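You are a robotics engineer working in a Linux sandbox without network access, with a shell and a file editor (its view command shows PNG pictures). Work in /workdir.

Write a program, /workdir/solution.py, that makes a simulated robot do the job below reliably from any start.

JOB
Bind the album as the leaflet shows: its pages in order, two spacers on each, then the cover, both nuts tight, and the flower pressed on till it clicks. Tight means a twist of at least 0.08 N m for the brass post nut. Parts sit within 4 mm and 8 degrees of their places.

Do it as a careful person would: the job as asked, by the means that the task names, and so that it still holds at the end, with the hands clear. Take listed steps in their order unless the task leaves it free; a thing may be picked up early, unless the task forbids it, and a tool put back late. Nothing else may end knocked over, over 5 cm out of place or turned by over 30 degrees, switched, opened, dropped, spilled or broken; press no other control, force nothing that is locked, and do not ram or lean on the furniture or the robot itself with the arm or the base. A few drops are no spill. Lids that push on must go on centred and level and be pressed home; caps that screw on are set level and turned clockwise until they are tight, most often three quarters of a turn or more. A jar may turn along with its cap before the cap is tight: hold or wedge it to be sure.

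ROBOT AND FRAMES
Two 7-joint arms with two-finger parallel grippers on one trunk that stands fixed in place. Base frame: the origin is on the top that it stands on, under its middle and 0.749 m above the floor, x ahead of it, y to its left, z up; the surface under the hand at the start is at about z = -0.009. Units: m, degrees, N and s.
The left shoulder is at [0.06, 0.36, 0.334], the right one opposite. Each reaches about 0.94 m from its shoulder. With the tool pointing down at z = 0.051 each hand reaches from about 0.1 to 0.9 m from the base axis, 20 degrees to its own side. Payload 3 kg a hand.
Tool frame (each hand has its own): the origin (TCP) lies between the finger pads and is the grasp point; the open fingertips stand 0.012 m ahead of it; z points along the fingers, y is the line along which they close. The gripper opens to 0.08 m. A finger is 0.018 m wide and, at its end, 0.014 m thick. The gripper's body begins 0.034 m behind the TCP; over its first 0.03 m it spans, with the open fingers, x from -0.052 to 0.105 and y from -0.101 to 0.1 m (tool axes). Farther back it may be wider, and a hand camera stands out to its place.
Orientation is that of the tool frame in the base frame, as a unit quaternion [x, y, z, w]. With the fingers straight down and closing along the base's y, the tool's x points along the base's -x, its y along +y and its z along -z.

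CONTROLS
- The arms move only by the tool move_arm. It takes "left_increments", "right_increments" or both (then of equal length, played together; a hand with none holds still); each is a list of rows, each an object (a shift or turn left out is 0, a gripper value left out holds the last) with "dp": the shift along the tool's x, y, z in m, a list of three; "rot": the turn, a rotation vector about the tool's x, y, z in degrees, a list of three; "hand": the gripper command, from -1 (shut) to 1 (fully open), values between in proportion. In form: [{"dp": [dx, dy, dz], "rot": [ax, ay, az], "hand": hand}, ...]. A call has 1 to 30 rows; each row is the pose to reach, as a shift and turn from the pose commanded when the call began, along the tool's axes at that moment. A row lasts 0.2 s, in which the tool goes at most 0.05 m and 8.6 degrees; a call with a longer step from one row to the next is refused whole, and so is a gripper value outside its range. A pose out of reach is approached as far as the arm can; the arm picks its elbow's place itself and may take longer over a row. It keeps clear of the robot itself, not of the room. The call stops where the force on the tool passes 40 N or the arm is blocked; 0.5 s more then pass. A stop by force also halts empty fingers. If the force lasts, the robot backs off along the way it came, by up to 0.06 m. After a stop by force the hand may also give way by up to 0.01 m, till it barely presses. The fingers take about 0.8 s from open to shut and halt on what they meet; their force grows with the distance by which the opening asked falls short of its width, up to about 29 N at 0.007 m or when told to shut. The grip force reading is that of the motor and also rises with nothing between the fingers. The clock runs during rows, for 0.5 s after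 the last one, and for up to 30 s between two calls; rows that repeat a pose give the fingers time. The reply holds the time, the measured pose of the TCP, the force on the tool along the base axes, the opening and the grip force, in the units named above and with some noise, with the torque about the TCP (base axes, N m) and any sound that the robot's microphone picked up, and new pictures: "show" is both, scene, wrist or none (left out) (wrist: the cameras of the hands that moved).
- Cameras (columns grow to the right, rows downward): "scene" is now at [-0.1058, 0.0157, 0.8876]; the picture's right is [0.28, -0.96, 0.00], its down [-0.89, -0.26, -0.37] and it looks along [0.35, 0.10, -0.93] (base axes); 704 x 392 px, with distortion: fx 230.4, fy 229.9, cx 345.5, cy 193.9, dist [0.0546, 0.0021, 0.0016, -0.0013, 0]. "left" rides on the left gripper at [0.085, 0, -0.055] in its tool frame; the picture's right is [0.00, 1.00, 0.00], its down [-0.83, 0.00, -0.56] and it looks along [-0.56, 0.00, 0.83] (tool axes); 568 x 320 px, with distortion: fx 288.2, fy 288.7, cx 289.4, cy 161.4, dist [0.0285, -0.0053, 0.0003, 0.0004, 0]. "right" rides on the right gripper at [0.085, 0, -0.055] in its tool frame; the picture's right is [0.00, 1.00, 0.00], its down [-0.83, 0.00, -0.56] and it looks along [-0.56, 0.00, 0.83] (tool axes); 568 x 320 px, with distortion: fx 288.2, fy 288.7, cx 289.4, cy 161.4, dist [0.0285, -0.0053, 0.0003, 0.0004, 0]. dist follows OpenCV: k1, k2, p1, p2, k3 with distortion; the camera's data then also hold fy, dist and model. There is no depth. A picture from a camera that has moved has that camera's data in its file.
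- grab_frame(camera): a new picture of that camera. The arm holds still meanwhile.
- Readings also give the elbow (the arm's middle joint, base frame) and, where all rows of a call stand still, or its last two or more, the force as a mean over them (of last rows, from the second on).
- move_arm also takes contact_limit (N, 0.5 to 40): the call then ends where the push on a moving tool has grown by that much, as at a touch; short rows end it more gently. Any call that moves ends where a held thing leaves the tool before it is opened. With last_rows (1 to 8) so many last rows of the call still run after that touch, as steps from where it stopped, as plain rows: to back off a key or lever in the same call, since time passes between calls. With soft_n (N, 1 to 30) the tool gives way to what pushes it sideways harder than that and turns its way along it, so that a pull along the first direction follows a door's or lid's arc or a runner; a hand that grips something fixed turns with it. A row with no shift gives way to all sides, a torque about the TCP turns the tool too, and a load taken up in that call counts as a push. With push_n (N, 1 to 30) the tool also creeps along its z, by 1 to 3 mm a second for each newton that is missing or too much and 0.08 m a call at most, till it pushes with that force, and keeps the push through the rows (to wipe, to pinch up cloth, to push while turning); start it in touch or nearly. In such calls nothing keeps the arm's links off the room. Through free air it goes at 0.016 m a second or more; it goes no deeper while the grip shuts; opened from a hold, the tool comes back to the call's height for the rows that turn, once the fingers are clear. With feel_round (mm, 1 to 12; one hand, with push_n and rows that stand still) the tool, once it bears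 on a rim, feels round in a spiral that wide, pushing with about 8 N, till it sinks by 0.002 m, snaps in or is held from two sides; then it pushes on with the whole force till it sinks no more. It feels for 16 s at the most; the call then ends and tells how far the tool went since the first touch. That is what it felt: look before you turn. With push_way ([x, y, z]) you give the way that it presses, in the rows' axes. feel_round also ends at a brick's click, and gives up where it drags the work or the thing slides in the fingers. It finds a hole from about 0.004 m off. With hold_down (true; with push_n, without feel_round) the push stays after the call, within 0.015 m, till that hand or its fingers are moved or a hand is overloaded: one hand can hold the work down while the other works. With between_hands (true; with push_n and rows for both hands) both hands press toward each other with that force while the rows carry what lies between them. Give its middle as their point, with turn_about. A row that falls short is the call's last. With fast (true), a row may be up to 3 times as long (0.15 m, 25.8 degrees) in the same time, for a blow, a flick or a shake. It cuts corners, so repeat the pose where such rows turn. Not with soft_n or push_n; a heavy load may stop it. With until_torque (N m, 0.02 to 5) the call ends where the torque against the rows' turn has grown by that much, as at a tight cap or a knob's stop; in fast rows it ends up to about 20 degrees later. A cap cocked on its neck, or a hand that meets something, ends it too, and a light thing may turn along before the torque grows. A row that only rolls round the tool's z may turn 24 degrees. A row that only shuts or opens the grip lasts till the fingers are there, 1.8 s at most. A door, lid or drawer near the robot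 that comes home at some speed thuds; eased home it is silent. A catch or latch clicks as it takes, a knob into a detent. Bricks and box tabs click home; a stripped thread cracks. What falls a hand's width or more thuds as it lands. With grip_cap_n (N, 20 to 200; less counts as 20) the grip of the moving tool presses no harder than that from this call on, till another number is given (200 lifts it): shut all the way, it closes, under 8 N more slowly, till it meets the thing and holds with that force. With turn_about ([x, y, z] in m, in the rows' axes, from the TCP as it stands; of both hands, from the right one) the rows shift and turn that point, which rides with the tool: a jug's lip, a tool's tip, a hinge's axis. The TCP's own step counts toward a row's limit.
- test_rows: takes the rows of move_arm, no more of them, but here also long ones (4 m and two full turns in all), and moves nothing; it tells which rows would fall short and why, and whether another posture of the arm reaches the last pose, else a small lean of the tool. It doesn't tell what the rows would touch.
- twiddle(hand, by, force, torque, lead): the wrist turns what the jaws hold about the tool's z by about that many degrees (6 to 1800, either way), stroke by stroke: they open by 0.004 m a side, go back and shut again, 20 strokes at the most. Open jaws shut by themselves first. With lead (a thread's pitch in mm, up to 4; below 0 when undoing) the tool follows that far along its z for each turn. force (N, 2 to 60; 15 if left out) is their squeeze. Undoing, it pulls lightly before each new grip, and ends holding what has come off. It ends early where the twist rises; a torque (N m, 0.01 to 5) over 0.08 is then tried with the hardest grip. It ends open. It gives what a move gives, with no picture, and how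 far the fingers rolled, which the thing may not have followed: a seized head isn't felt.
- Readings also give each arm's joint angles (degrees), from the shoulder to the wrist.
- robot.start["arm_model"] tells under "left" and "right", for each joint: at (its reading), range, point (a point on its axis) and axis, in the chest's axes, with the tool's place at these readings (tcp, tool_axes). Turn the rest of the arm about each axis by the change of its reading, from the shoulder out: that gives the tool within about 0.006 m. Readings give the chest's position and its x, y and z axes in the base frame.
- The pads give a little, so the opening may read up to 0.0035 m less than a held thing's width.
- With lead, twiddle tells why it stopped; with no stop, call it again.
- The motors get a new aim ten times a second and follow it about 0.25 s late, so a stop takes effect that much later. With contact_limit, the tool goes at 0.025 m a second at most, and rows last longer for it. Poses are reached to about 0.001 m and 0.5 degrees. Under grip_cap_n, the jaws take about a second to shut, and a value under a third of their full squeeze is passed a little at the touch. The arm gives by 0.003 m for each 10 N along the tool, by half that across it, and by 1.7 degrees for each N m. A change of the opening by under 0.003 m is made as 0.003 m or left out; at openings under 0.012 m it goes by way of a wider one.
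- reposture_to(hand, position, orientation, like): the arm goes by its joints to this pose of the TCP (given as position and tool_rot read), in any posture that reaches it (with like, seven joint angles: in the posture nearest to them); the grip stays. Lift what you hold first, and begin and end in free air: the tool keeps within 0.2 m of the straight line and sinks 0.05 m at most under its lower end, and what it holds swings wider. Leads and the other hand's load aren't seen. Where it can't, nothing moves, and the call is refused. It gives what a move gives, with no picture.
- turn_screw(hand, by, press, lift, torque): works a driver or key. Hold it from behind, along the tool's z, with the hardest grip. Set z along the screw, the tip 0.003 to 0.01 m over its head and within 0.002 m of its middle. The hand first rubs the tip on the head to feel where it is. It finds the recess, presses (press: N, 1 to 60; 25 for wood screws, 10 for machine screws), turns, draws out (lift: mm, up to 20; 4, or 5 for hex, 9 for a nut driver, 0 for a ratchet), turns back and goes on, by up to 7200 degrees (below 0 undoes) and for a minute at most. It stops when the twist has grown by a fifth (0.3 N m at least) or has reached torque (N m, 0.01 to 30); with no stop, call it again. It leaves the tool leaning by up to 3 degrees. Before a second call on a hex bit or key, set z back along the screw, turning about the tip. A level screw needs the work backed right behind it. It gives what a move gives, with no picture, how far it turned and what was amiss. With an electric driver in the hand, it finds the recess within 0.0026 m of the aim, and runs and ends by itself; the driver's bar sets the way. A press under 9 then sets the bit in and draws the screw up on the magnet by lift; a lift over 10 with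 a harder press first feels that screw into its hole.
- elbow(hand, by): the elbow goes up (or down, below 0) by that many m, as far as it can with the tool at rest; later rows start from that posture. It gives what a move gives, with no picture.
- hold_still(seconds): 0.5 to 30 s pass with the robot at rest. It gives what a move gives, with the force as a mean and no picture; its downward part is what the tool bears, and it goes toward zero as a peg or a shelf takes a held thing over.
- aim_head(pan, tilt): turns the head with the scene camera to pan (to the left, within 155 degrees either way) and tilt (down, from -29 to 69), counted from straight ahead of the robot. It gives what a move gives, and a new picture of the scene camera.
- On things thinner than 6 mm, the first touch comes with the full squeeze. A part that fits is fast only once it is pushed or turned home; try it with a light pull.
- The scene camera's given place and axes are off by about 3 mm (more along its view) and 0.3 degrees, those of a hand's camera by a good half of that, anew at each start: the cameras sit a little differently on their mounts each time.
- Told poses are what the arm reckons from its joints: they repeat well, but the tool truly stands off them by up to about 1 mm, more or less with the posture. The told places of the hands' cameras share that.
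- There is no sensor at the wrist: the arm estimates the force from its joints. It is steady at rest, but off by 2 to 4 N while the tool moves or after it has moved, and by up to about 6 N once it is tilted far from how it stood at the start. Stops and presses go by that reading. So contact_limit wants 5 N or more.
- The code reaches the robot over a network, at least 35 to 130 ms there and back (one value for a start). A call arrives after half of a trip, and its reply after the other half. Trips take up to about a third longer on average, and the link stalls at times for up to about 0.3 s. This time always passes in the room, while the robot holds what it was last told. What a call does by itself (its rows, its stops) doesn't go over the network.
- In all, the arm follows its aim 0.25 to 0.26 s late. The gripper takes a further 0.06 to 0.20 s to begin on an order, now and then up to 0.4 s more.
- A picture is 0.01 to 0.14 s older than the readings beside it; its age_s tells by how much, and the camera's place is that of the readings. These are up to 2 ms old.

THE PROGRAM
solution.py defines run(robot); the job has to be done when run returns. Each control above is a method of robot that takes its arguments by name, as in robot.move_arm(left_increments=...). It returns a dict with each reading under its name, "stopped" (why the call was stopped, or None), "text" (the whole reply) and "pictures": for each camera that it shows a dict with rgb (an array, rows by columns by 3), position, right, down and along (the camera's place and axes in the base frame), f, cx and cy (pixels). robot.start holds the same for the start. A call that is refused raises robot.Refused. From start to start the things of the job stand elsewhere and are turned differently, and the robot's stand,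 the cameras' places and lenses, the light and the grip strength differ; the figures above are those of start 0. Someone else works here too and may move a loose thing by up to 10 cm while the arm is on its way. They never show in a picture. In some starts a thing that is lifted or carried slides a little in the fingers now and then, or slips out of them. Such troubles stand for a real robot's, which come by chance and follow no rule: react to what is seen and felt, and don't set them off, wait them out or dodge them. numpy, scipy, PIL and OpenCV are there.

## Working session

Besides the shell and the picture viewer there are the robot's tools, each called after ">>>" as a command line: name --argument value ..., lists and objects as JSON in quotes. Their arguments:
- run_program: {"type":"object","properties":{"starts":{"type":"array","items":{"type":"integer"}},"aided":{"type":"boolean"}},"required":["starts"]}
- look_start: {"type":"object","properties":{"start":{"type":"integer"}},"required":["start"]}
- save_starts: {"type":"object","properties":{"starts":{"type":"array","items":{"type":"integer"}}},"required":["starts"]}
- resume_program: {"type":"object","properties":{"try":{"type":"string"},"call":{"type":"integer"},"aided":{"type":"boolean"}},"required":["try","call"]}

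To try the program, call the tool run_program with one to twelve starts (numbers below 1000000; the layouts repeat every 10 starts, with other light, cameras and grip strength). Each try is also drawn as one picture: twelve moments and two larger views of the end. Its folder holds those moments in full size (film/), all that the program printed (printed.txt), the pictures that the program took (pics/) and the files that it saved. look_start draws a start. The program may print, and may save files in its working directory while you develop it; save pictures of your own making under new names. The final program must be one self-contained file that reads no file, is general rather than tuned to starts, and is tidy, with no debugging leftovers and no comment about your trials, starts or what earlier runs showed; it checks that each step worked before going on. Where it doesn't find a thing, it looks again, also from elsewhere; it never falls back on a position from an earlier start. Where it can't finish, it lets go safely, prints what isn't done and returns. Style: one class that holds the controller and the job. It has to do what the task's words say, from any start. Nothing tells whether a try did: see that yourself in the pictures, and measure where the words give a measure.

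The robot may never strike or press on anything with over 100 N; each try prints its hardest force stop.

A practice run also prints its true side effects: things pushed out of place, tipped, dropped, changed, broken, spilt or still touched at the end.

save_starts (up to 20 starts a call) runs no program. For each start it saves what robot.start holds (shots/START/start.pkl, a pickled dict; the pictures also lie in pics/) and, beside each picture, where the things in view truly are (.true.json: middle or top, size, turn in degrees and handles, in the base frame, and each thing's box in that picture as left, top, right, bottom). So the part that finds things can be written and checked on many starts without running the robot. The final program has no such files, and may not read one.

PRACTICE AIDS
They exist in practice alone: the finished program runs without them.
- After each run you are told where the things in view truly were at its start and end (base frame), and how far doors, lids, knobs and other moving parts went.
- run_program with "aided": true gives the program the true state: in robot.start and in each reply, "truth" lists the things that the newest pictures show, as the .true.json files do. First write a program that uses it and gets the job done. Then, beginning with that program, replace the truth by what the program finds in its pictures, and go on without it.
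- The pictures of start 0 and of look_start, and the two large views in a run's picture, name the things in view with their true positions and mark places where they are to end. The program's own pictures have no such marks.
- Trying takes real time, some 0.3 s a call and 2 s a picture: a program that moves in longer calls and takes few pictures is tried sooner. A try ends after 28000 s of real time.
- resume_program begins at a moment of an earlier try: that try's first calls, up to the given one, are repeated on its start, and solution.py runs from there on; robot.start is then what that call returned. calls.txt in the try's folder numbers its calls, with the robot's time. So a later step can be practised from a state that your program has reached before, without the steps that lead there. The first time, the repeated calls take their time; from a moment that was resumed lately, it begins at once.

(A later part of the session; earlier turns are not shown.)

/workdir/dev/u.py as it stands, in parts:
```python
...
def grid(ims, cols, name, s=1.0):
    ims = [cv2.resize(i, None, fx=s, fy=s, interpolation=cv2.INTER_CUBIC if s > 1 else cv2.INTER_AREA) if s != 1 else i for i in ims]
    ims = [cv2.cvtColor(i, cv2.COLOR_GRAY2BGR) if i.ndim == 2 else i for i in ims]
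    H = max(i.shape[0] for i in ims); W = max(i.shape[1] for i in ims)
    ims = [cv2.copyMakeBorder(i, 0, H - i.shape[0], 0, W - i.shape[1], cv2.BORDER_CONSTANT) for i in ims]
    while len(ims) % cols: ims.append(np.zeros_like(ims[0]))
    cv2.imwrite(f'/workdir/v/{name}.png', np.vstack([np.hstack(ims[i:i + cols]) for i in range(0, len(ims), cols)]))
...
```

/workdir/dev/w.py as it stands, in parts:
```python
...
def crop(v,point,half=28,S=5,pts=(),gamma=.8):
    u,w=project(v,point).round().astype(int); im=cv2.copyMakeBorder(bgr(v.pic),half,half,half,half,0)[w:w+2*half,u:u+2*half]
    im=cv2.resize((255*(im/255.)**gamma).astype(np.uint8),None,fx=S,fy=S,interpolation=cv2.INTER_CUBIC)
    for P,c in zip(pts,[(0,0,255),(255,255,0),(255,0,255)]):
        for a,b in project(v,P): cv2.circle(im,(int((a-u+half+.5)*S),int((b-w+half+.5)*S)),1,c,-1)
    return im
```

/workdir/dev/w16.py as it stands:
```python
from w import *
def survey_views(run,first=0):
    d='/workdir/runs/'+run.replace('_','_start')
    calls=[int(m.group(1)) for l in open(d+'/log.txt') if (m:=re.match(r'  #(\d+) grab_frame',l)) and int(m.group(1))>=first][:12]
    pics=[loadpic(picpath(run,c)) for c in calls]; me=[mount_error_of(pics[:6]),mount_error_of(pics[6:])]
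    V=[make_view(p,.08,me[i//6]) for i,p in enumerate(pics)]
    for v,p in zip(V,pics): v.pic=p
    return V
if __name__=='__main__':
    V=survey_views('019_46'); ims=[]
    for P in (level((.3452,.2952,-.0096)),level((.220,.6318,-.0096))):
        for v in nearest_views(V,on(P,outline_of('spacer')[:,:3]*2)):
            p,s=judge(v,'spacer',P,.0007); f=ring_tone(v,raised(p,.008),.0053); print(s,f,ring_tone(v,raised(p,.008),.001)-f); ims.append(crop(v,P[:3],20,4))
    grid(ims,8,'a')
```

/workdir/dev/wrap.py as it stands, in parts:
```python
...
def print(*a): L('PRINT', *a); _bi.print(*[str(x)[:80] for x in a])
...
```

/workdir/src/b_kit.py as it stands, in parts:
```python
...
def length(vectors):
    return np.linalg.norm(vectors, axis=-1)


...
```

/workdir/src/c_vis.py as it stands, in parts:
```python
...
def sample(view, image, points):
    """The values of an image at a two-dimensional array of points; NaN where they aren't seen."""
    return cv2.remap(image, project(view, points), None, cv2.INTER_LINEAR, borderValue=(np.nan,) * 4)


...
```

>>> run_program --starts '[60,61,62,63,65,67,68,69,74,76,78,86]'

```text
start 60: the program ran to its end; ended at 1384 s after 850 calls; force stops 1, the hardest at 40 N; side effects: none; picture: runs/026_start60/film.png
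truly, at the start (base frame, m): pink album page middle [0.278, 0.577, 0.002], turned 65.0 degrees; brown spacer middle [0.421, -0.13, 0.001], turned -53.0 degrees; yellow album page middle [0.06, 0.2, 0.002], turned -101.0 degrees; green album page middle [0.327, -0.25, 0.002], turned -69.0 degrees; brown spacer middle [0.467, -0.258, 0.001], turned -125.0 degrees; brown spacer middle [0.278, -0.091, 0.001], turned -110.0 degrees; blue album page middle [0.045, 0.534, 0.002], turned -39.0 degrees; brown spacer middle [0.541, -0.112, 0.001], turned 91.0 degrees; orange album page middle [0.331, 0.295, 0.002], turned 100.0 degrees; brown spacer middle [0.125, -0.103, 0.001], turned -141.0 degrees; brown spacer middle [0.202, -0.288, 0.001], turned 111.0 degrees; teal front cover middle [0.367, -0.029, 0.002], turned 85.0 degrees; brass post nut middle [0.225, -0.165, 0.002], turned 142.0 degrees; brass post nut middle [0.224, -0.049, 0.002], turned -3.0 degrees; white flower middle [0.246, 0.011, 0.001], turned 154.0 degrees; album leaflet middle [0.516, 0.221, 0.129], turned -82.0 degrees
truly, at the end (base frame, m): pink album page middle [0.256, 0.135, 0.011], turned -83.0 degrees; yellow album page middle [0.256, 0.135, 0.021], turned -84.0 degrees; green album page middle [0.256, 0.136, 0.031], turned -84.0 degrees; blue album page middle [0.256, 0.136, 0.041], turned -84.0 degrees; orange album page middle [0.256, 0.136, 0.051], turned -84.0 degrees; teal front cover middle [0.257, 0.135, 0.062], turned -83.0 degrees; brass post nut middle [0.224, 0.184, 0.067], turned -176.0 degrees; brass post nut middle [0.276, 0.189, 0.067], turned 26.0 degrees; white flower middle [0.241, 0.093, 0.064], turned -22.0 degrees; white glazed frame middle [0.333, -0.574, 0.003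], turned -83.0 degrees; teal shadow case middle [0.361, -0.83, 0.027], turned -84.0 degrees
Trouble with the near spacer on the pink page: the spacer is no longer where it 
The album is bound.

start 61: the program ran to its end; ended at 1557 s after 905 calls; force stops 0; side effects: none; picture: runs/026_start61/film.png
truly, at the start (base frame, m): pink album page middle [0.557, 0.224, 0.002], turned 154.0 degrees; brown spacer middle [0.251, 0.052, 0.001], turned -9.0 degrees; yellow album page middle [0.369, 0.123, 0.002], turned -73.0 degrees; brown spacer middle [0.205, -0.224, 0.001], turned 19.0 degrees; green album page middle [0.463, -0.444, 0.002], turned 105.0 degrees; brown spacer middle [0.446, -0.11, 0.001], turned 9.0 degrees; brown spacer middle [0.493, -0.331, 0.001], turned -4.0 degrees; blue album page middle [0.282, 0.328, 0.002], turned -62.0 degrees; brown spacer middle [0.278, -0.198, 0.001], turned -152.0 degrees; brown spacer middle [0.368, -0.482, 0.001], turned -176.0 degrees; orange album page middle [0.2, -0.021, 0.002], turned -2.0 degrees; brown spacer middle [0.37, -0.162, 0.001], turned -33.0 degrees; teal front cover middle [0.371, -0.266, 0.002], turned -116.0 degrees; brass post nut middle [0.242, -0.31, 0.002], turned 106.0 degrees; brass post nut middle [0.165, -0.1, 0.002], turned -136.0 degrees; white flower middle [0.272, -0.464, 0.001], turned -106.0 degrees
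truly, at the end (base frame, m): pink album page middle [0.343, -0.065, 0.011], turned -93.0 degrees; brown spacer middle [0.32, -0.013, 0.042], turned -16.0 degrees; yellow album page middle [0.343, -0.065, 0.021], turned -93.0 degrees; brown spacer middle [0.32, -0.012, 0.032], turned -104.0 degrees; green album page middle [0.343, -0.065, 0.031], turned -94.0 degrees; blue album page middle [0.344, -0.066, 0.041], turned -93.0 degrees; orange album page middle [0.344, -0.066, 0.051], turned -92.0 degrees; teal front cover middle [0.343, -0.065, 0.062], turned -94.0 degrees; brass post nut middle [0.32, -0.012, 0.066], turned 76.0 degrees; brass post nut middle [0.372, -0.016, 0.066], turned -99.0 degrees; white flower middle [0.32, -0.104, 0.064], turned 147.0 degrees; brass corner cap middle [0.275, -0.621, 0.002], turned -94.0 degrees; brass corner cap middle [0.33, -0.625, 0.002], turned -94.0 degrees; white glazed frame middle [0.295, -0.777, 0.003], turned -93.0 degrees; brass corner cap middle [0.385, -0.628, 0.002], turned -94.0 degrees
Trouble with the green page: the green slipped out of the fingers
Trouble with the blue page: the blue slipped out of the fingers
The album is bound.

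start 62: the program ran to its end; ended at 2212 s after 1268 calls; force stops 0; side effects: none; picture: runs/026_start62/film.png
truly, at the start (base frame, m): pink album page middle [0.419, 0.423, 0.001], turned -133.0 degrees; brown spacer middle [0.43, 0.162, -0.001], turned -176.0 degrees; brown spacer middle [0.427, -0.118, -0.001], turned -143.0 degrees; yellow album page middle [0.252, 0.336, 0.001], turned 9.0 degrees; green album page middle [0.351, -0.273, 0.001], turned 141.0 degrees; blue album page middle [0.256, 0.47, 0.001], turned 90.0 degrees; orange album page middle [0.11, 0.179, 0.001], turned -126.0 degrees; brown spacer middle [0.463, -0.166, -0.001], turned 27.0 degrees; teal front cover middle [0.372, -0.012, 0.001], turned -83.0 degrees; brass post nut middle [0.338, -0.129, 0.001], turned 97.0 degrees; brass post nut middle [0.222, -0.208, 0.001], turned 45.0 degrees; white flower middle [0.225, -0.267, 0.0], turned -166.0 degrees; album leaflet middle [0.565, 0.097, 0.128], turned -87.0 degrees; teal back board middle [0.318, 0.17, 0.033], turned -89.0 degrees; brass corner cap middle [0.358, -0.387, 0.001], turned -89.0 degrees
truly, at the end (base frame, m): pink album page middle [0.318, 0.17, 0.009], turned -89.0 degrees; yellow album page middle [0.319, 0.17, 0.019], turned -88.0 degrees; green album page middle [0.32, 0.171, 0.03], turned -87.0 degrees; blue album page middle [0.319, 0.17, 0.04], turned -88.0 degrees; orange album page middle [0.32, 0.171, 0.05], turned -87.0 degrees; teal front cover middle [0.321, 0.17, 0.06], turned -87.0 degrees; brass post nut middle [0.343, 0.223, 0.065], turned 137.0 degrees; brass post nut middle [0.291, 0.221, 0.065], turned -97.0 degrees; white flower middle [0.303, 0.129,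 0.063], turned 152.0 degrees; teal shadow case middle [0.343, -0.8, 0.026], turned -89.0 degrees; white glazed frame middle [0.337, -0.542, 0.001], turned -88.0 degrees
Trouble with the blue page: the blue slipped out of the fingers
Trouble with the near spacer on the orange page: the spacer is no longer where i
Trouble with the near spacer on the orange page: the spacer is no longer where i
Trouble with the near spacer on the orange page: the spacer is no longer where i
Trouble with the near spacer on the orange page: the spacer is no longer where i
Trouble with the near spacer on the orange page: the spacer slipped out of the f
Trouble with the near spacer on the orange page: the spacer has slid in the fing
The album is bound.

start 63: the program ran to its end; ended at 1527 s after 854 calls; force stops 1, the hardest at 40 N; side effects: none; picture: runs/026_start63/film.png
truly, at the start (base frame, m): pink album page middle [0.495, 0.648, 0.0], turned 13.0 degrees; yellow album page middle [0.239, 0.438, 0.0], turned 19.0 degrees; green album page middle [0.401, -0.19, 0.0], turned 13.0 degrees; brown spacer middle [0.259, -0.106, -0.001], turned -160.0 degrees; blue album page middle [0.303, 0.666, 0.0], turned 18.0 degrees; orange album page middle [0.445, 0.448, 0.0], turned -93.0 degrees; brown spacer middle [0.438, 0.163, -0.001], turned -104.0 degrees; teal front cover middle [0.354, 0.063, 0.0], turned 61.0 degrees; brass post nut middle [0.209, -0.126, 0.0], turned 34.0 degrees; brass post nut middle [0.257, -0.171, 0.0], turned 96.0 degrees; white flower middle [0.149, -0.251, -0.001], turned -100.0 degrees; album leaflet middle [0.595, 0.229, 0.127], turned -94.0 degrees; teal back board middle [0.341, 0.248, 0.032], turned -96.0 degrees
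truly, at the end (base frame, m): pink album page middle [0.341, 0.249, 0.009], turned -97.0 degrees; yellow album page middle [0.34, 0.249, 0.019], turned -98.0 degrees; green album page middle [0.34, 0.249, 0.029], turned -98.0 degrees; blue album page middle [0.34, 0.249, 0.039], turned -98.0 degrees; orange album page middle [0.341, 0.249, 0.049], turned -98.0 degrees; teal front cover middle [0.342, 0.249, 0.06], turned -96.0 degrees; brass post nut middle [0.322, 0.304, 0.065], turned -127.0 degrees; brass post nut middle [0.373, 0.298, 0.065], turned 75.0 degrees; white flower middle [0.318, 0.211, 0.062], turned 84.0 degrees; teal shadow case middle [0.232, -0.715, 0.025], turned -96.0 degrees; shadow box leaflet middle [0.475, -0.743, 0.127], turned -96.0 degrees; white glazed frame middle [0.261, -0.459, 0.001], turned -95.0 degrees
The album is bound.

start 65: the program ran to its end; ended at 1228 s after 819 calls; force stops 0; side effects: none; picture: runs/026_start65/film.png
truly, at the start (base frame, m): pink album page middle [0.451, 0.35, 0.004], turned 75.0 degrees; brown spacer middle [0.127, -0.195, 0.003], turned -159.0 degrees; yellow album page middle [0.284, 0.134, 0.004], turned -85.0 degrees; brown spacer middle [0.1, -0.035, 0.003], turned 95.0 degrees; brown spacer middle [0.318, -0.302, 0.003], turned 142.0 degrees; green album page middle [0.434, -0.38, 0.004], turned 105.0 degrees; brown spacer middle [0.325, -0.409, 0.003], turned 6.0 degrees; blue album page middle [0.261, 0.414, 0.004], turned 33.0 degrees; brown spacer middle [0.178, -0.206, 0.003], turned 160.0 degrees; brown spacer middle [0.211, -0.109, 0.003], turned 148.0 degrees; orange album page middle [0.419, 0.132, 0.004], turned -92.0 degrees; brown spacer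 middle [0.299, -0.174, 0.003], turned -77.0 degrees; teal front cover middle [0.203, -0.01, 0.004], turned 1.0 degrees; brass post nut middle [0.373, -0.277, 0.004], turned 84.0 degrees; white flower middle [0.391, -0.23, 0.003], turned -155.0 degrees; album leaflet middle [0.599, -0.077, 0.131], turned -91.0 degrees
truly, at the end (base frame, m): pink album page middle [0.348, -0.046, 0.013], turned -90.0 degrees; yellow album page middle [0.348, -0.046, 0.023], turned -91.0 degrees; brown spacer middle [0.374, 0.005, 0.054], turned -154.0 degrees; green album page middle [0.349, -0.046, 0.033], turned -90.0 degrees; brown spacer middle [0.373, 0.127, 0.003], turned 166.0 degrees; blue album page middle [0.348, -0.046, 0.043], turned -90.0 degrees; orange album page middle [0.349, -0.046, 0.053], turned -90.0 degrees; teal front cover middle [0.203, -0.01, 0.004], turned 1.0 degrees; brass post nut middle [0.373, -0.277, 0.004], turned 84.0 degrees; white flower middle [0.391, -0.23, 0.003], turned -155.0 degrees; brass corner cap middle [0.257, -0.604, 0.004], turned -91.0 degrees; brass corner cap middle [0.312, -0.604, 0.004], turned -91.0 degrees; white glazed frame middle [0.34, -0.759, 0.005], turned -90.0 degrees; brass corner cap middle [0.367, -0.605, 0.004], turned -91.0 degrees; brass corner cap middle [0.422, -0.605, 0.004], turned -91.0 degrees; pink ink cube middle [0.002, 0.701, 0.009], turned -96.0 degrees
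Trouble with the far spacer on the orange page: it is not in its place
Trouble with the far spacer on the orange page: the spacer has slid in the finge
Trouble with the far spacer on the orange page: the spacer has slid in the finge
Trouble with the far spacer on the orange page: the spacer has slid in the finge
Trouble with the far spacer on the orange page: the spacer has slid in the finge
Trouble with the far spacer on the orange page: the spacer has slid in the finge
Trouble with the far spacer on the orange page: the spacer has slid in the finge
Trouble with the far spacer on the orange page: the spacer has slid in the finge
Not done: the far spacer on the orange page, the near spacer on the orange page,

start 67: the program ran to its end; ended at 1367 s after 821 calls; force stops 0; side effects: none; picture: runs/026_start67/film.png
truly, at the start (base frame, m): pink album page middle [0.447, 0.544, 0.002], turned -55.0 degrees; brown spacer middle [0.427, 0.205, 0.001], turned 129.0 degrees; yellow album page middle [0.24, 0.325, 0.002], turned -170.0 degrees; green album page middle [0.412, -0.256, 0.002], turned -158.0 degrees; brown spacer middle [0.44, 0.123, 0.001], turned -132.0 degrees; brown spacer middle [0.088, -0.187, 0.001], turned 95.0 degrees; orange album page middle [0.185, 0.151, 0.002], turned 105.0 degrees; teal front cover middle [0.371, -0.011, 0.002], turned -95.0 degrees; brass post nut middle [0.274, -0.039, 0.002], turned -18.0 degrees; brass post nut middle [0.255, -0.101, 0.002], turned -100.0 degrees; white flower middle [0.182, 0.047, 0.001], turned 36.0 degrees; album leaflet middle [0.591, 0.193, 0.13], turned -84.0 degrees; teal back board middle [0.326, 0.149, 0.034], turned -87.0 degrees; brass corner cap middle [0.438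, -0.403, 0.002], turned -87.0 degrees
truly, at the end (base frame, m): pink album page middle [0.326, 0.15, 0.011], turned -87.0 degrees; yellow album page middle [0.324, 0.15, 0.021], turned -88.0 degrees; green album page middle [0.325, 0.149, 0.031], turned -87.0 degrees; blue album page middle [0.325, 0.15, 0.041], turned -87.0 degrees; brown spacer middle [0.349, 0.203, 0.032], turned -92.0 degrees; brown spacer middle [0.297, 0.201, 0.042], turned 69.0 degrees; orange album page middle [0.325, 0.15, 0.051], turned -87.0 degrees; brown spacer middle [0.297, 0.2, 0.032], turned 61.0 degrees; brown spacer middle [0.349, 0.203, 0.042], turned -132.0 degrees; teal front cover middle [0.325, 0.149, 0.062], turned -87.0 degrees; brass post nut middle [0.349, 0.203, 0.067], turned 57.0 degrees; brass post nut middle [0.297, 0.2, 0.067], turned -75.0 degrees; white flower middle [0.307, 0.108, 0.064], turned -27.0 degrees; white glazed frame middle [0.367, -0.562, 0.003], turned -86.0 degrees; teal shadow case middle [0.383, -0.819, 0.027], turned -87.0 degrees
Trouble with the yellow page: the yellow slipped out of the fingers
Trouble with the cover: the cover slipped out of the fingers
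The album is bound.

start 68: the program ran to its end; ended at 1780 s after 1105 calls; force stops 0; side effects: none; picture: runs/026_start68/film.png
truly, at the start (base frame, m): pink album page middle [0.482, 0.176, -0.001], turned 55.0 degrees; brown spacer middle [0.206, -0.283, -0.002], turned -86.0 degrees; brown spacer middle [0.32, -0.032, -0.002], turned 70.0 degrees; yellow album page middle [0.072, -0.156, -0.001], turned 3.0 degrees; brown spacer middle [0.454, -0.084, -0.002], turned -22.0 degrees; brown spacer middle [0.482, -0.16, -0.002], turned -119.0 degrees; green album page middle [0.383, -0.48, -0.001], turned 155.0 degrees; brown spacer middle [0.211, -0.241, -0.002], turned -176.0 degrees; blue album page middle [0.259, 0.082, -0.001], turned 1.0 degrees; brown spacer middle [0.242, -0.38, -0.002], turned 147.0 degrees; orange album page middle [0.279, 0.288, -0.001], turned 153.0 degrees; brown spacer middle [0.23, -0.199, -0.002], turned -166.0 degrees; brown spacer middle [0.49, -0.209, -0.002], turned 86.0 degrees; teal front cover middle [0.36, -0.328, 0.0], turned -9.0 degrees; brass post nut middle [0.273, -0.556, 0.0], turned -175.0 degrees; white flower middle [0.393, -0.624, -0.001], turned -59.0 degrees
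truly, at the end (base frame, m): pink album page middle [0.342, -0.151, 0.008], turned -88.0 degrees; yellow album page middle [0.343, -0.152, 0.018], turned -88.0 degrees; green album page middle [0.343, -0.151, 0.028], turned -88.0 degrees; blue album page middle [0.342, -0.151, 0.038], turned -88.0 degrees; brown spacer middle [0.366, -0.099, 0.049], turned -148.0 degrees; orange album page middle [0.342, -0.152, 0.049], turned -88.0 degrees; teal front cover middle [0.36, -0.328, 0.0], turned -9.0 degrees; brass post nut middle [0.375, -0.551, 0.0], turned 153.0 degrees; brass post nut middle [0.158, -0.401, 0.0], turned -71.0 degrees; white flower middle [0.393, -0.624, -0.001], turned -59.0 degrees; ink caddy leaflet middle [0.417, 0.821, 0.127], turned -88.0 degrees; brass corner cap middle [0.277, -0.713, 0.0], turned -88.0 degrees; oak ink caddy middle [0.208, 0.589, 0.005], turned -88.0 degrees; brass corner cap middle [0.332, -0.711, 0.0], turned -88.0 degrees; pink ink refill middle [0.084, 0.648, 0.024], turned -93.0 degrees; yellow ink refill middle [0.087, 0.584, 0.024], turned -88.0 degrees
Trouble with the near spacer on the yellow page: the spacer slipped out of the f
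Trouble with the near spacer on the orange page: no spacer is within reach
Trouble with the near spacer on the orange page: no spacer is within reach
Trouble with the near spacer on the orange page: no spacer is within reach
Trouble with the near spacer on the orange page: no spacer is within reach
Trouble with the near spacer on the orange page: no spacer is within reach
Trouble with the near spacer on the orange page: no spacer is within reach
Trouble with the near spacer on the orange page: no spacer is within reach
Trouble with the near spacer on the orange page: no spacer is within reach
Not done: the near spacer on the orange page, the cover, the far nut, the near n

start 69: the program ran to its end; ended at 1416 s after 833 calls; force stops 0; side effects: none; picture: runs/026_start69/film.png
truly, at the start (base frame, m): pink album page middle [0.487, 0.185, -0.003], turned -21.0 degrees; yellow album page middle [0.13, -0.061, -0.003], turned 1.0 degrees; green album page middle [0.549, -0.513, -0.003], turned 72.0 degrees; brown spacer middle [0.363, -0.519, -0.004], turned 175.0 degrees; blue album page middle [0.199, 0.121, -0.003], turned -169.0 degrees; orange album page middle [0.368, 0.017, -0.003], turned 73.0 degrees; brown spacer middle [0.414, -0.155, -0.004], turned 172.0 degrees; teal front cover middle [0.392, -0.357, -0.002], turned -88.0 degrees; brass post nut middle [0.276, -0.351, -0.002], turned 29.0 degrees; brass post nut middle [0.505, -0.379, -0.002], turned -111.0 degrees; album leaflet middle [0.567, -0.116, 0.125], turned -89.0 degrees; teal back board middle [0.323, -0.176, 0.029], turned -86.0 degrees; brass corner cap middle [0.384, -0.731, -0.002], turned -86.0 degrees; brass corner cap middle [0.439, -0.727, -0.002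], turned -86.0 degrees; brass corner cap middle [0.329, -0.735, -0.002], turned -86.0 degrees
truly, at the end (base frame, m): pink album page middle [0.324, -0.176, 0.006], turned -85.0 degrees; yellow album page middle [0.324, -0.176, 0.016], turned -85.0 degrees; green album page middle [0.325, -0.176, 0.026], turned -85.0 degrees; blue album page middle [0.325, -0.175, 0.036], turned -85.0 degrees; orange album page middle [0.325, -0.176, 0.046], turned -85.0 degrees; teal front cover middle [0.325, -0.176, 0.057], turned -84.0 degrees; brass post nut middle [0.293, -0.126, 0.062], turned 126.0 degrees; brass post nut middle [0.345, -0.122, 0.062], turned -71.0 degrees; white flower middle [0.309, -0.217, 0.059], turned 96.0 degrees; ink caddy leaflet middle [0.367, 0.799, 0.125], turned -86.0 degrees; brass corner cap middle [0.274, -0.738, -0.002], turned -86.0 degrees; brass corner cap middle [0.329, -0.735, -0.002], turned -86.0 degrees; brass corner cap middle [0.384, -0.731, -0.002], turned -86.0 degrees; brass corner cap middle [0.439, -0.727, -0.002], turned -86.0 degrees
The album is bound.

start 74: the program ran to its end; ended at 1734 s after 959 calls; force stops 1, the hardest at 40 N; side effects: none; picture: runs/026_start74/film.png
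truly, at the start (base frame, m): pink album page middle [0.521, 0.648, 0.003], turned -137.0 degrees; brown spacer middle [0.376, 0.374, 0.002], turned 11.0 degrees; brown spacer middle [0.193, 0.076, 0.002], turned 57.0 degrees; brown spacer middle [0.286, -0.02, 0.002], turned -108.0 degrees; brown spacer middle [0.207, 0.182, 0.002], turned 156.0 degrees; green album page middle [0.537, -0.149, 0.003], turned 161.0 degrees; brown spacer middle [0.27, 0.135, 0.002], turned 59.0 degrees; brown spacer middle [0.325, 0.335, 0.002], turned -78.0 degrees; brown spacer middle [0.165, 0.176, 0.002], turned -76.0 degrees; brown spacer middle [0.3, 0.089, 0.002], turned 24.0 degrees; orange album page middle [0.341, 0.494, 0.003], turned -88.0 degrees; brown spacer middle [0.235, 0.28, 0.002], turned 53.0 degrees; brown spacer middle [0.28, -0.059, 0.002], turned -169.0 degrees; teal front cover middle [0.392, 0.031, 0.004], turned -81.0 degrees; brass post nut middle [0.136, -0.179, 0.004], turned 79.0 degrees; brass post nut middle [0.184, 0.302, 0.004], turned 5.0 degrees
truly, at the end (base frame, m): pink album page middle [0.352, 0.243, 0.012], turned -89.0 degrees; yellow album page middle [0.352, 0.243, 0.022], turned -89.0 degrees; green album page middle [0.352, 0.243, 0.032], turned -89.0 degrees; blue album page middle [0.351, 0.243, 0.042], turned -89.0 degrees; orange album page middle [0.353, 0.244, 0.053], turned -89.0 degrees; teal front cover middle [0.354, 0.243, 0.063], turned -88.0 degrees; brass post nut middle [0.377, 0.295, 0.068], turned 131.0 degrees; brass post nut middle [0.325, 0.295, 0.068], turned 36.0 degrees; white flower middle [0.335, 0.203, 0.066], turned -150.0 degrees; teal shadow case middle [0.353, -0.727, 0.028], turned -90.0 degrees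; white glazed frame middle [0.353, -0.469, 0.004], turned -89.0 degrees
Trouble with the near spacer on the pink page: the spacer can not be held as it 
Trouble with the yellow page: the yellow slipped out of the fingers
Trouble with the near spacer on the orange page: the spacer slipped out of the f
The album is bound.

start 76: the program ran to its end; ended at 1716 s after 1019 calls; force stops 1, the hardest at 40 N; side effects: none; picture: runs/026_start76/film.png
truly, at the start (base frame, m): pink album page middle [0.414, 0.601, 0.001], turned -153.0 degrees; brown spacer middle [0.384, 0.331, 0.0], turned -46.0 degrees; brown spacer middle [0.137, 0.28, 0.0], turned -66.0 degrees; brown spacer middle [0.295, 0.293, 0.0], turned -97.0 degrees; brown spacer middle [0.344, 0.124, 0.0], turned -153.0 degrees; green album page middle [0.421, -0.052, 0.001], turned 177.0 degrees; brown spacer middle [0.345, 0.296, 0.0], turned 135.0 degrees; brown spacer middle [0.303, 0.527, 0.0], turned -56.0 degrees; blue album page middle [0.277, 0.776, 0.001], turned -113.0 degrees; brown spacer middle [0.299, 0.093, 0.0], turned -163.0 degrees; brown spacer middle [0.447, 0.43, 0.0], turned 45.0 degrees; orange album page middle [0.207, 0.606, 0.001], turned 3.0 degrees; brown spacer middle [0.231, 0.323, 0.0], turned -29.0 degrees; brown spacer middle [0.262, 0.199, 0.0], turned 20.0 degrees; teal front cover middle [0.429, 0.228, 0.001], turned -87.0 degrees; brass post nut middle [0.162, 0.004, 0.001], turned 67.0 degrees
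truly, at the end (base frame, m): pink album page middle [0.366, 0.434, 0.01], turned -92.0 degrees; brown spacer middle [0.342, 0.486, 0.051], turned -126.0 degrees; yellow album page middle [0.367, 0.434, 0.02], turned -92.0 degrees; green album page middle [0.366, 0.434, 0.03], turned -92.0 degrees; blue album page middle [0.366, 0.434, 0.04], turned -92.0 degrees; orange album page middle [0.367, 0.433, 0.05], turned -92.0 degrees; brown spacer middle [0.394, 0.485, 0.051], turned -176.0 degrees; teal front cover middle [0.429, 0.228, 0.001], turned -87.0 degrees; brass post nut middle [0.162, 0.004, 0.001], turned 67.0 degrees; brass post nut middle [0.561, 0.127, 0.001], turned 37.0 degrees; white flower middle [0.392, 0.094, 0.0], turned 15.0 degrees; long white divider middle [0.23, -0.783, 0.01], turned -92.0 degrees; short pink divider middle [0.264, -0.784, 0.01], turned -92.0 degrees; divider holder middle [0.281, -0.784, 0.001], turned -92.0 degrees; teal shadow case middle [0.341, -0.536, 0.026], turned -92.0 degrees
Trouble with the pink page: the pink is no longer where it was
Trouble with the near spacer on the orange page: it is not in its place
Trouble with the near spacer on the orange page: no spacer is within reach
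Trouble with the near spacer on the orange page: no spacer is within reach
Trouble with the near spacer on the orange page: no spacer is within reach
Trouble with the near spacer on the orange page: the fingers did not get the edg
Trouble with the near spacer on the orange page: no spacer is within reach
Trouble with the near spacer on the orange page: no spacer is within reach
Trouble with the near spacer on the orange page: no spacer is within reach
Not done: the near spacer on the orange page, the cover, the far nut, the near n

start 78: the program ran to its end; ended at 1826 s after 1155 calls; force stops 2, the hardest at 40 N; side effects: none; picture: runs/026_start78/film.png
truly, at the start (base frame, m): pink album page middle [0.482, 0.176, -0.002], turned 55.0 degrees; brown spacer middle [0.206, -0.283, -0.003], turned -86.0 degrees; brown spacer middle [0.32, -0.032, -0.003], turned 70.0 degrees; yellow album page middle [0.072, -0.156, -0.002], turned 3.0 degrees; green album page middle [0.383, -0.48, -0.002], turned 155.0 degrees; brown spacer middle [0.211, -0.241, -0.003], turned -176.0 degrees; blue album page middle [0.259, 0.082, -0.002], turned 1.0 degrees; orange album page middle [0.279, 0.288, -0.002], turned 153.0 degrees; brown spacer middle [0.23, -0.199, -0.003], turned -166.0 degrees; teal front cover middle [0.36, -0.328, -0.001], turned -9.0 degrees; white flower middle [0.393, -0.624, -0.002], turned -59.0 degrees; album leaflet middle [0.615, -0.165, 0.126], turned -88.0 degrees
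truly, at the end (base frame, m): pink album page middle [0.344, -0.152, 0.007], turned -88.0 degrees; yellow album page middle [0.344, -0.152, 0.017], turned -87.0 degrees; green album page middle [0.344, -0.152, 0.027], turned -87.0 degrees; blue album page middle [0.344, -0.152, 0.037], turned -87.0 degrees; orange album page middle [0.344, -0.152, 0.047], turned -88.0 degrees; teal front cover middle [0.344, -0.152, 0.058], turned -87.0 degrees; brass post nut middle [0.367, -0.099, 0.063], turned -59.0 degrees; white flower middle [0.393, -0.624, -0.002], turned -59.0 degrees; ink caddy leaflet middle [0.417, 0.821, 0.126], turned -88.0 degrees; brass corner cap middle [0.277, -0.713, -0.001], turned -88.0 degrees; oak ink caddy middle [0.208, 0.589, 0.004], turned -88.0 degrees; brass corner cap middle [0.332, -0.711, -0.001], turned -88.0 degrees; pink ink refill middle [0.084, 0.648, 0.023], turned -93.0 degrees; yellow ink refill middle [0.087, 0.584, 0.023], turned -88.0 degrees; brass corner cap middle [0.387, -0.709, -0.001], turned -88.0 degrees; blue ink refill middle [0.089, 0.52, 0.023], turned -83.0 degrees
Trouble with the pink page: the pink is no longer where it was
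Trouble with the pink page: the pink slipped out of the fingers
Trouble with the near spacer on the pink page: the spacer slipped out of the fin
Trouble with the far nut: the nut slipped out of the fingers
Trouble with the near nut: no nut is within reach
Trouble with the near nut: no nut is within reach
Trouble with the near nut: no nut is within reach
Trouble with the near nut: no nut is within reach
Trouble with the near nut: no nut is within reach
Trouble with the near nut: no nut is within reach
Trouble with the near nut: no nut is within reach
Trouble with the near nut: no nut is within reach
Not done: the near nut, the flower

start 86: the program ran to its end; ended at 725 s after 369 calls; force stops 0; side effects: none; picture: runs/026_start86/film.png
truly, at the start (base frame, m): pink album page middle [0.414, 0.601, 0.003], turned -153.0 degrees; brown spacer middle [0.384, 0.331, 0.002], turned -46.0 degrees; brown spacer middle [0.137, 0.28, 0.002], turned -66.0 degrees; brown spacer middle [0.295, 0.293, 0.002], turned -97.0 degrees; brown spacer middle [0.344, 0.124, 0.002], turned -153.0 degrees; green album page middle [0.421, -0.052, 0.003], turned 177.0 degrees; brown spacer middle [0.345, 0.296, 0.002], turned 135.0 degrees; brown spacer middle [0.303, 0.527, 0.002], turned -56.0 degrees; blue album page middle [0.277, 0.776, 0.003], turned -113.0 degrees; brown spacer middle [0.299, 0.093, 0.002], turned -163.0 degrees; brown spacer middle [0.447, 0.43, 0.002], turned 45.0 degrees; brown spacer middle [0.231, 0.323, 0.002], turned -29.0 degrees; brown spacer middle [0.262, 0.199, 0.002], turned 20.0 degrees; teal front cover middle [0.429, 0.228, 0.003], turned -87.0 degrees; brass post nut middle [0.162, 0.004, 0.003], turned 67.0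 degrees; brass post nut middle [0.561, 0.127, 0.003], turned 37.0 degrees
truly, at the end (base frame, m): pink album page middle [0.432, 0.633, 0.003], turned 161.0 degrees; brown spacer middle [0.384, 0.331, 0.002], turned -46.0 degrees; brown spacer middle [0.137, 0.28, 0.002], turned -66.0 degrees; yellow album page middle [0.194, 0.456, 0.003], turned -107.0 degrees; brown spacer middle [0.295, 0.293, 0.002], turned -97.0 degrees; brown spacer middle [0.344, 0.124, 0.002], turned -153.0 degrees; green album page middle [0.421, -0.052, 0.003], turned 177.0 degrees; brown spacer middle [0.345, 0.296, 0.002], turned 135.0 degrees; blue album page middle [0.277, 0.776, 0.003], turned -113.0 degrees; brown spacer middle [0.299, 0.093, 0.002], turned -163.0 degrees; brown spacer middle [0.447, 0.43, 0.002], turned 45.0 degrees; orange album page middle [0.207, 0.606, 0.003], turned 3.0 degrees; brown spacer middle [0.231, 0.323, 0.002], turned -29.0 degrees; brown spacer middle [0.262, 0.199, 0.002], turned 20.0 degrees; teal front cover middle [0.429, 0.228, 0.003], turned -87.0 degrees; brass post nut middle [0.162, 0.004, 0.003], turned 67.0 degrees
Trouble with the pink page: the pink is no longer where it was
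Trouble with the pink page: the fingers did not get the pink
Trouble with the pink page: the fingers did not get the pink
Trouble with the pink page: the pink is no longer where it was
Trouble with the pink page: the pink is no longer where it was
Trouble with the pink page: the fingers did not get the pink
Trouble with the pink page: the pink is no longer where it was
Trouble with the pink page: the pink is no longer where it was
Not done: the pink page, the far spacer on the pink page, the near spacer on the
```

```bash
cd /workdir; for s in 65 76; do grep -B3 "PRINT.*not in its place" runs/026_start$s/log.txt | cut -c1-150; done; n=$(grep -m1 -B6 "PRINT.*has slid" runs/026_start65/log.txt | grep -o "call [0-9]*" | tail -1 | cut -d' ' -f2); echo $n; W=150 ./lg 026_65 $((n-6)) $((n+1)) | grep -v "rep \|grab"; for s in 68 78; do grep -B2 "PRINT.*\(spacer\|nut\) slipped" runs/026_start$s/log.txt | sed 's/  */ /g' | cut -c1-170; done; grep -E "PRINT|PICK|thing pink|fit pink" runs/026_start86/log.txt | sed 's/  */ /g; s/ t [0-9.]* cpu.*//' | cut -c1-130 | head -24
```

```text
  #543 reposture_to right {} t 795.9 [374.8   6.2 114.5] F [0.7, -1.6, -1.4] T -0.01 gap 0.0256 q [  46   12    3  141   -1   27 -194]  
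  #544 grab_frame right
   find_seated -> None
PRINT Trouble with the far spacer on the orange page: it is not in its place
  #655 reposture_to left {} t 1053.4 [341.8 486.4 110.7] F [-0.4, 0.8, -2.5] T -0.08 gap 0.0258 q [ -25  -10    1  172    1   18 -117]  
  #656 grab_frame left
   find_seated -> None
PRINT Trouble with the near spacer on the orange page: it is not in its place
620
 #614 right {n: 2, dp: [-0.1, 50.0, -0.1]} t 924.4 [374.7 6.6 113.8] F [0.4, -1.4, -0.3] T 0.12 gap 0.0148 q [ 44 12 6 141 -2 27 -193] 
EXAMINE [call 615 t 924.4 cpu 214]
 fit spacer [ 1.39 -0.19 -13.7 0. 0. 0. ] d [-0.17 0.09 0. 0. 0. 0. ] sup 1.00/1.00 vis 0.50 med 1.75
 examine -> True
 fit any [374.19 5.65 67.27 -90.32 0. 0. ] d [-0.23 -0.84 -1.23 0. 0. 0. ] sup 1.00/0.84 vis 1.00 med 0.60
SET_ON [ 374.19 5.65 68.5 -115.32 0. 0. ] [call 615 t 924.4 cpu 214]
 #616 right {n: 3, dp: [0.4, 0.1, 19.6]} t 925.8 [374.7 6.6 94.7] F [0.4, -0.8, -0.5] T 0.24 gap 0.0148 q [ 46 15 3 141 -2 24 -194] 
 #617 right {n: 1, dp: [0.3, 0.1, 5.5]} t 926.6 [374.7 7. 89. ] F [1.2, -1.1, -0.4] T 0.16 gap 0.0148 q [ 46 16 3 140 -2 24 -194] 
 #618 right {n: 1, dp: [-0.1, 0.3, 3.8]} t 927.4 [375.1 7. 85. ] F [0.9, -0.7, -1.1] T 0.2 gap 0.0148 q [ 46 17 3 140 -2 23 -194] 
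 #619 right {cl: 7, n: 10, dp: [-0.2, -0.1, 9.3]} t 930.0 [374.7 6.8 79.3] F [1.8, -0.4, -1.1] T 0.03 gap 0.0148 q [ 46 18 3 140 -2 22 -194] STOP stop
DEPTH_BELOW [ 374.19 5.65 68.5 -115.32 0. 0. ] [call 619 t 930.0 cpu 214]
EXAMINE [call 620 t 930.0 cpu 214]
 fit spacer [ -5.16 -0.04 -13.7 0. 0. 0. ] d [-6.54 0.15 0. 0. 0. 0. ] sup 0.78/0.72 vis 0.60 med 0.56
 examine -> False
PRINT Trouble with the far spacer on the orange page: the spacer has slid in the fingers
 #621 right {n: 2, dp: [-0.1, -0.0, -34.7]} t 931.1 [374.9 6. 114.6] F [0.0, -0.2, -0.4] T -0.06 gap 0.0148 q [ 45 12 4 141 -2 27 -194] 
SET_DOWN [call 621 t 931.1 cpu 214]
 #187 move_arm right {'n': 6, 'dp': [-0.2, -0.0, -102.1], 'rot': [0.0, 0.0, 0.0]} t 285.1 [ 480. -159.8 109.4] F [-1.0, 2.1, -1.9] T 0.33 gap 0.0147 q [ 25 11 1 144 0 24 
 #188 reposture_to right {} t 288.6 [ 397.9 -118.3 110.6] F [-2.1, 1.7, -0.1] T 0.14 gap 0.0 q [ 27 4 8 154 -2 22 -94] TEXT heard: thud | stopped (right hand): the held t
PRINT Trouble with the near spacer on the yellow page: the spacer slipped out of the fingers
 examine -> True
 #205 move_arm left {'n': 6, 'dp': [0.2, -0.1, -101.6], 'rot': [0.0, 0.0, 0.0]} t 363.8 [453.6 -84.2 60.3] F [-0.3, -0.6, -0.5] T 0.13 gap 0.0 q [ 47 32 1 117 -1 30 19] T
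PRINT Trouble with the near spacer on the pink page: the spacer slipped out of the fingers
--
 #811 move_arm right {'n': 1, 'hand': -1.0} t 1212.2 [ 162.1 -404.7 11.7] F [-2.2, 0.2, -0.8] T 0.02 gap 0.0203 q [-26 23 -1 164 4 49 -1] 
 #812 move_arm right {'n': 3, 'dp': [24.9, 0.2, -16.8], 'rot': [0.0, 0.0, 0.0]} t 1213.5 [ 161.8 -404.6 30.5] F [-1.8, -0.1, -0.6] T -0.1 gap 0.0 q [-26 19 -1 165 4 52 -1
PRINT Trouble with the far nut: the nut slipped out of the fingers
 thing pink [ 411.39 600.64 1.01 -153.15 0. 0. ] 0.99
PICK left pink turn 270 lean 0 [ 411.39 600.64 1.01 -153.15 0. 0. ] cost 0.00 [call 37
 fit pink [ 412.57 602.21 1.01 -153.33 0. 0. ] d [ 1.17 1.57 -0. -0.18 0. 0. ] sup 1.00/0.89 vis 1.00 med 0.72
 fit pink [ 410.82 601.03 1.01 -153.1 0. 0. ] d [-1.75 -1.18 0. 0.23 0. 0. ] sup 0.64/0.53 vis 0.88 med 0.45
PRINT Trouble with the pink page: the pink is no longer where it was
 thing pink [ 410.96 599.84 1.01 -153.07 0. 0. ] 0.93
PICK left pink turn 270 lean 0 [ 410.96 599.84 1.01 -153.07 0. 0. ] cost 0.00 [call 74
 fit pink [ 412.66 602.02 1.01 -153.2 0. 0. ] d [ 1.7 2.19 -0. -0.13 0. 0. ] sup 1.00/0.85 vis 1.00 med 0.69
 fit pink [ 411.18 601.26 1.01 -153.27 0. 0. ] d [-1.47 -0.77 -0. -0.06 0. 0. ] sup 0.70/0.57 vis 0.89 med 0.51
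PRINT Trouble with the pink page: the fingers did not get the pink
 thing pink [ 411.17 600.28 4.9 -153.17 0. 0. ] 0.87
PICK left pink turn 180 lean 38 [ 411.17 600.28 4.9 -153.17 0. 0. ] cost 0.12 [call 121
 fit pink [ 411.42 599.49 4.9 -153.26 0. 0. ] d [ 0.26 -0.79 0. -0.09 0. 0. ] sup 0.85/0.70 vis 0.79 med 0.56
 fit pink [ 412.16 599.3 4.9 -153.25 0. 0. ] d [ 0.74 -0.19 0. 0.01 0. 0. ] sup 0.00/0.00 vis 0.18 med 0.79
PRINT Trouble with the pink page: the fingers did not get the pink
 thing pink [ 431.66 600.38 4.9 -168.54 0. 0. ] 0.99
PICK left pink turn 270 lean 0 [ 431.66 600.38 4.9 -168.54 0. 0. ] cost 0.00 [call 174
 fit pink [ 430.27 602.44 4.9 -168.66 0. 0. ] d [-1.39 2.06 0. -0.12 0. 0. ] sup 0.65/0.55 vis 1.00 med 0.51
 fit pink [ 427.57 600.67 4.9 -171.66 0. 0. ] d [-2.7 -1.76 0. -3. 0. 0. ] sup 0.16/0.14 vis 0.86 med 0.00
PRINT Trouble with the pink page: the pink is no longer where it was
 thing pink [ 400.05 643.65 4.9 -170.81 0. 0. ] 0.99
PICK left pink turn 180 lean 0 [ 400.05 643.65 4.9 -170.81 0. 0. ] cost 0.00 [call 217
 fit pink [ 395.56 642.3 4.9 -170.55 0. 0. ] d [-4.49 -1.35 0. 0.26 0. 0. ] sup 0.73/0.55 vis 1.00 med 0.44
 fit pink [ 398.01 642.58 4.9 -170.95 0. 0. ] d [ 2.46 0.28 0. -0.4 0. 0. ] sup 0.47/0.40 vis 0.51 med 0.09
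```

```bash
cd /workdir; grep "SURVEY cpu" runs/026_start86/log.txt | sed 's/  */ /g' | cut -c1-190 | head -4; W=150 ./lg 026_86 86 94 | grep -v "rep \|grab\|fit" | head -8; grep -A12 -m2 "^PICK" runs/026_start86/log.txt | grep grab | tr '\n' ' '; C=3 S=0.85 ./pp 026_65 544 620 026_76 656 026_86 $(grep -A12 -m2 "^PICK" runs/026_start86/log.txt | grep grab | awk '{print substr($1,2)}' | head -2) 22
```

```text
SURVEY cpu 53.6 table 0.0010126421572953393 board [368.06 437.21 1.01 -91.52 0. 0. ] {'left': array([-1.3 , -0.51, 1.39]), 'right': array([ 1.14, 1.41, -2.55])}
SURVEY cpu 37.4 table 0.0010126421572953393 board [368.06 437.21 1.01 -91.52 0. 0. ] {'left': array([-1.26, -0.54, 1.34]), 'right': array([ 1.13, 1.41, -2.56])}
SURVEY cpu 40.7 table 0.004900000000000002 board [368.06 437.21 4.9 -91.52 0. 0. ] {'left': array([-1.32, -0.52, 1.44]), 'right': array([ 1.13, 1.39, -2.55])}
SURVEY cpu 42.6 table 0.004900000000000002 board [368.06 437.21 4.9 -91.52 0. 0. ] {'left': array([-1.32, -0.51, 1.41]), 'right': array([ 1.1 , 1.38, -2.52])}
 #88 left {n: 1, hand: 1.0} t 191.5 [239.9 671.6 379.5] F [0.3, -0.7, 0.2] T 0.02 gap 0.08 q [-58 -36 -1 146 -1 70 1] 
  #40 grab_frame left   #42 grab_frame left   #77 grab_frame left   #79 grab_frame left Traceback (most recent call last):
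  File "/workdir/./pp", line 8, in <module>
    f=picpath(run,int(a))
  File "/workdir/dev/u.py", line 40, in picpath
    return fs[len(fs)-len(calls)+calls.index(call)]
                                 ~~~~~~~~~~~^^^^^^
ValueError: 22 is not in list
```

```bash
cd /workdir; W=170 ./lg 026_86 78 85 | grep -v "rep \|grab\|fit" | head -8; C=3 S=0.85 ./pp 026_65 544 620 026_76 656 026_86 40 42 026_76 $(grep -A12 -m1 "^PICK left pink" runs/026_start76/log.txt | grep grab | awk '{print substr($1,2)}' | tail -1)
```

```text
 #78 left {n: 3, dp: [0.9, 2.1, 69.1]} t 174.9 [373.7 582.1 46.7] F [-0.3, -0.8, 1.1] T 0.06 gap 0.0337 q [-35 14 0 157 1 9 -99] 
 #80 left {cl: 9, n: 7, dp: [0.2, -2.0, 27.0]} t 177.1 [371.4 581.4 20.1] F [0.8, -1.1, 1.3] T 0.09 gap 0.0337 q [-35 20 0 156 1 4 -99] 
 #81 left {cl: 7, n: 12, dp: [-0.2, 0.4, 11.4]} t 178.6 [371.8 581.3 19.5] F [0.5, -1.1, 1.3] T -0.09 gap 0.0337 q [-35 20 0 156 1 4 -99] STOP stopped in row 5 the force 
 #82 left {n: 1, dp: [0.1, 0.2, -1.1]} t 179.4 [371.7 581.5 20.5] F [0.3, -1.0, 1.1] T -0.02 gap 0.0337 q [-35 20 0 156 1 4 -99] 
 #83 left {n: 1, hand: -1.0} t 180.7 [371.6 581.4 20.4] F [0.2, -1.0, 1.2] T -0.02 gap 0.0 q [-35 20 0 156 1 4 -99] 
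 #84 left {n: 1, hand: -0.2} t 182.2 [371.6 581.4 20.4] F [0.1, -1.1, 1.1] T -0.02 gap 0.034 q [-35 20 0 156 1 4 -99] 
 #85 left {n: 5, dp: [0.0, 0.0, -99.5]} t 183.8 [371.1 580.7 119.8] F [-1.2, -0.1, 0.8] T 0.04 gap 0.034 q [-35 -2 0 160 0 22 -98] 
PRINT Trouble with the pink page: the fingers did not get the pink
```

View /workdir/v/a.png

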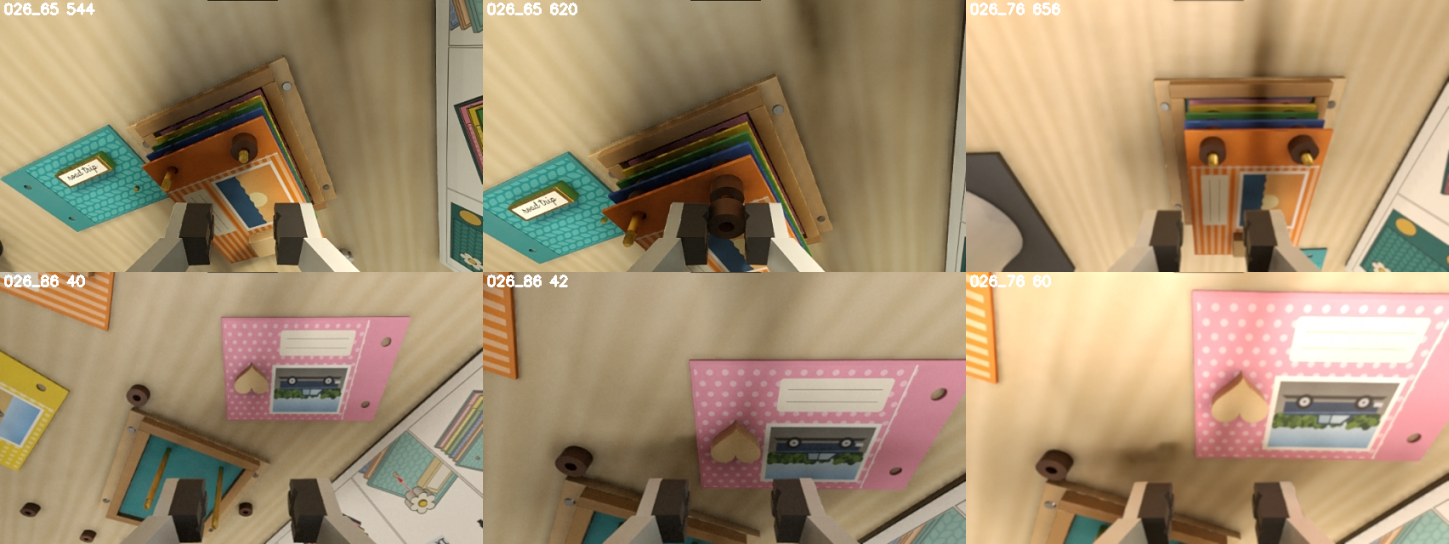

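```bash
cd /workdir/dev; cat > w33.py <<'E'
from w20 import *
ims=[]
for run,call,P in (('026_68',195,(.39,-.118,0)),('026_78',815,(.15,-.405,0))):
    V=survey_views(run,call); P=np.array(P)
    vs=[v for v in V if np.isfinite(sample(v,v.tones,P[None,None])).all()]
    vs=sorted(vs,key=lambda v:length(v.position-P))[:4]; print(len(vs))
    ims+=[crop(v,P,80,2,[P[None]]) for v in (vs*4)[:4]]
grid(ims,4,'a')
E
grep -n "SURVEY begins" -A1 ../runs/026_start68/log.txt | grep -o "#[0-9]* " | tr '\n' ' '; echo;  grep -n "SURVEY begins" -A1 ../runs/026_start78/log.txt | grep -o "#[0-9]* " | tr '\n' ' '; python w33.py; cd ..; W=150 ./lg 026_78 800 812 | grep -v "rep \|grab"
```

```text
#9  #193  #609  #729  #766  #802  #914  #990  #1031  #1068  
#9  #50  #104  #207  #815  #905  #937  #967  #1005  #1044  #1081  #1119  4
3
 #802 right {n: 1, hand: -0.2} t 1202.4 [ 246.1 -452.3 107.6] F [-2.2, -0.7, 1.1] T 0.01 gap 0.0322 q [-31 9 3 153 2 75 1] 
 fit nut [ 156.4 -400. -7. 330. 0. 0. ] d [-0.44 0.75 -0. 0. 0. 0. ] sup 1.00/1.00 vis 1.00 med 0.89
 #804 right {n: 5, dp: [0.1, 0.2, 118.9]} t 1204.1 [ 164.1 -404.8 44.2] F [-2.2, -0.1, 0.1] T 0.07 gap 0.0322 q [-26 15 -1 166 4 55 0] TEXT right hand
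 fit nut [ 157.49 -401.27 -7. 330. 0. 0. ] d [ 1.09 -1.27 0. 0. 0. 0. ] sup 1.00/1.00 vis 1.00 med 0.83
 #806 right {cl: 9, n: 8, dp: [-23.0, -0.2, 18.8]} t 1205.5 [ 164.4 -405.1 38.7] F [-0.9, -0.7, 0.4] T 0.03 gap 0.0322 q [-26 16 -1 166 4 54 0] TEXT r
 #807 right {n: 1, dp: [-1.2, 0.0, -1.7]} t 1206.2 [ 166.1 -406.3 38.9] F [-2.3, -0.6, 0.0] T -0.1 gap 0.0322 q [-26 16 -1 166 4 54 0] 
 #808 right {cl: 9, n: 7, dp: [-20.1, 0.2, 13.6]} t 1208.2 [ 165.8 -405.5 14.9] F [-1.5, 0.0, -0.3] T 0.2 gap 0.0322 q [-25 22 -1 164 4 50 -1] 
 #809 right {cl: 7, n: 13, dp: [-6.9, -0.4, 10.0]} t 1210.2 [ 164.4 -404.6 10.6] F [-1.3, 0.9, 0.0] T 0.2 gap 0.0322 q [-25 23 -1 164 4 49 -1] STOP st
 #810 right {n: 1, dp: [2.4, -0.6, 1.6]} t 1211.0 [ 162.1 -404.7 11.8] F [-2.0, 0.3, -1.0] T 0.02 gap 0.0322 q [-26 23 -1 164 4 49 -1] 
 #811 right {n: 1, hand: -1.0} t 1212.2 [ 162.1 -404.7 11.7] F [-2.2, 0.2, -0.8] T 0.02 gap 0.0203 q [-26 23 -1 164 4 49 -1] 
 #812 right {n: 3, dp: [24.9, 0.2, -16.8]} t 1213.5 [ 161.8 -404.6 30.5] F [-1.8, -0.1, -0.6] T -0.1 gap 0.0 q [-26 19 -1 165 4 52 -1] TEXT right hand
PRINT Trouble with the far nut: the nut slipped out of the fingers
```

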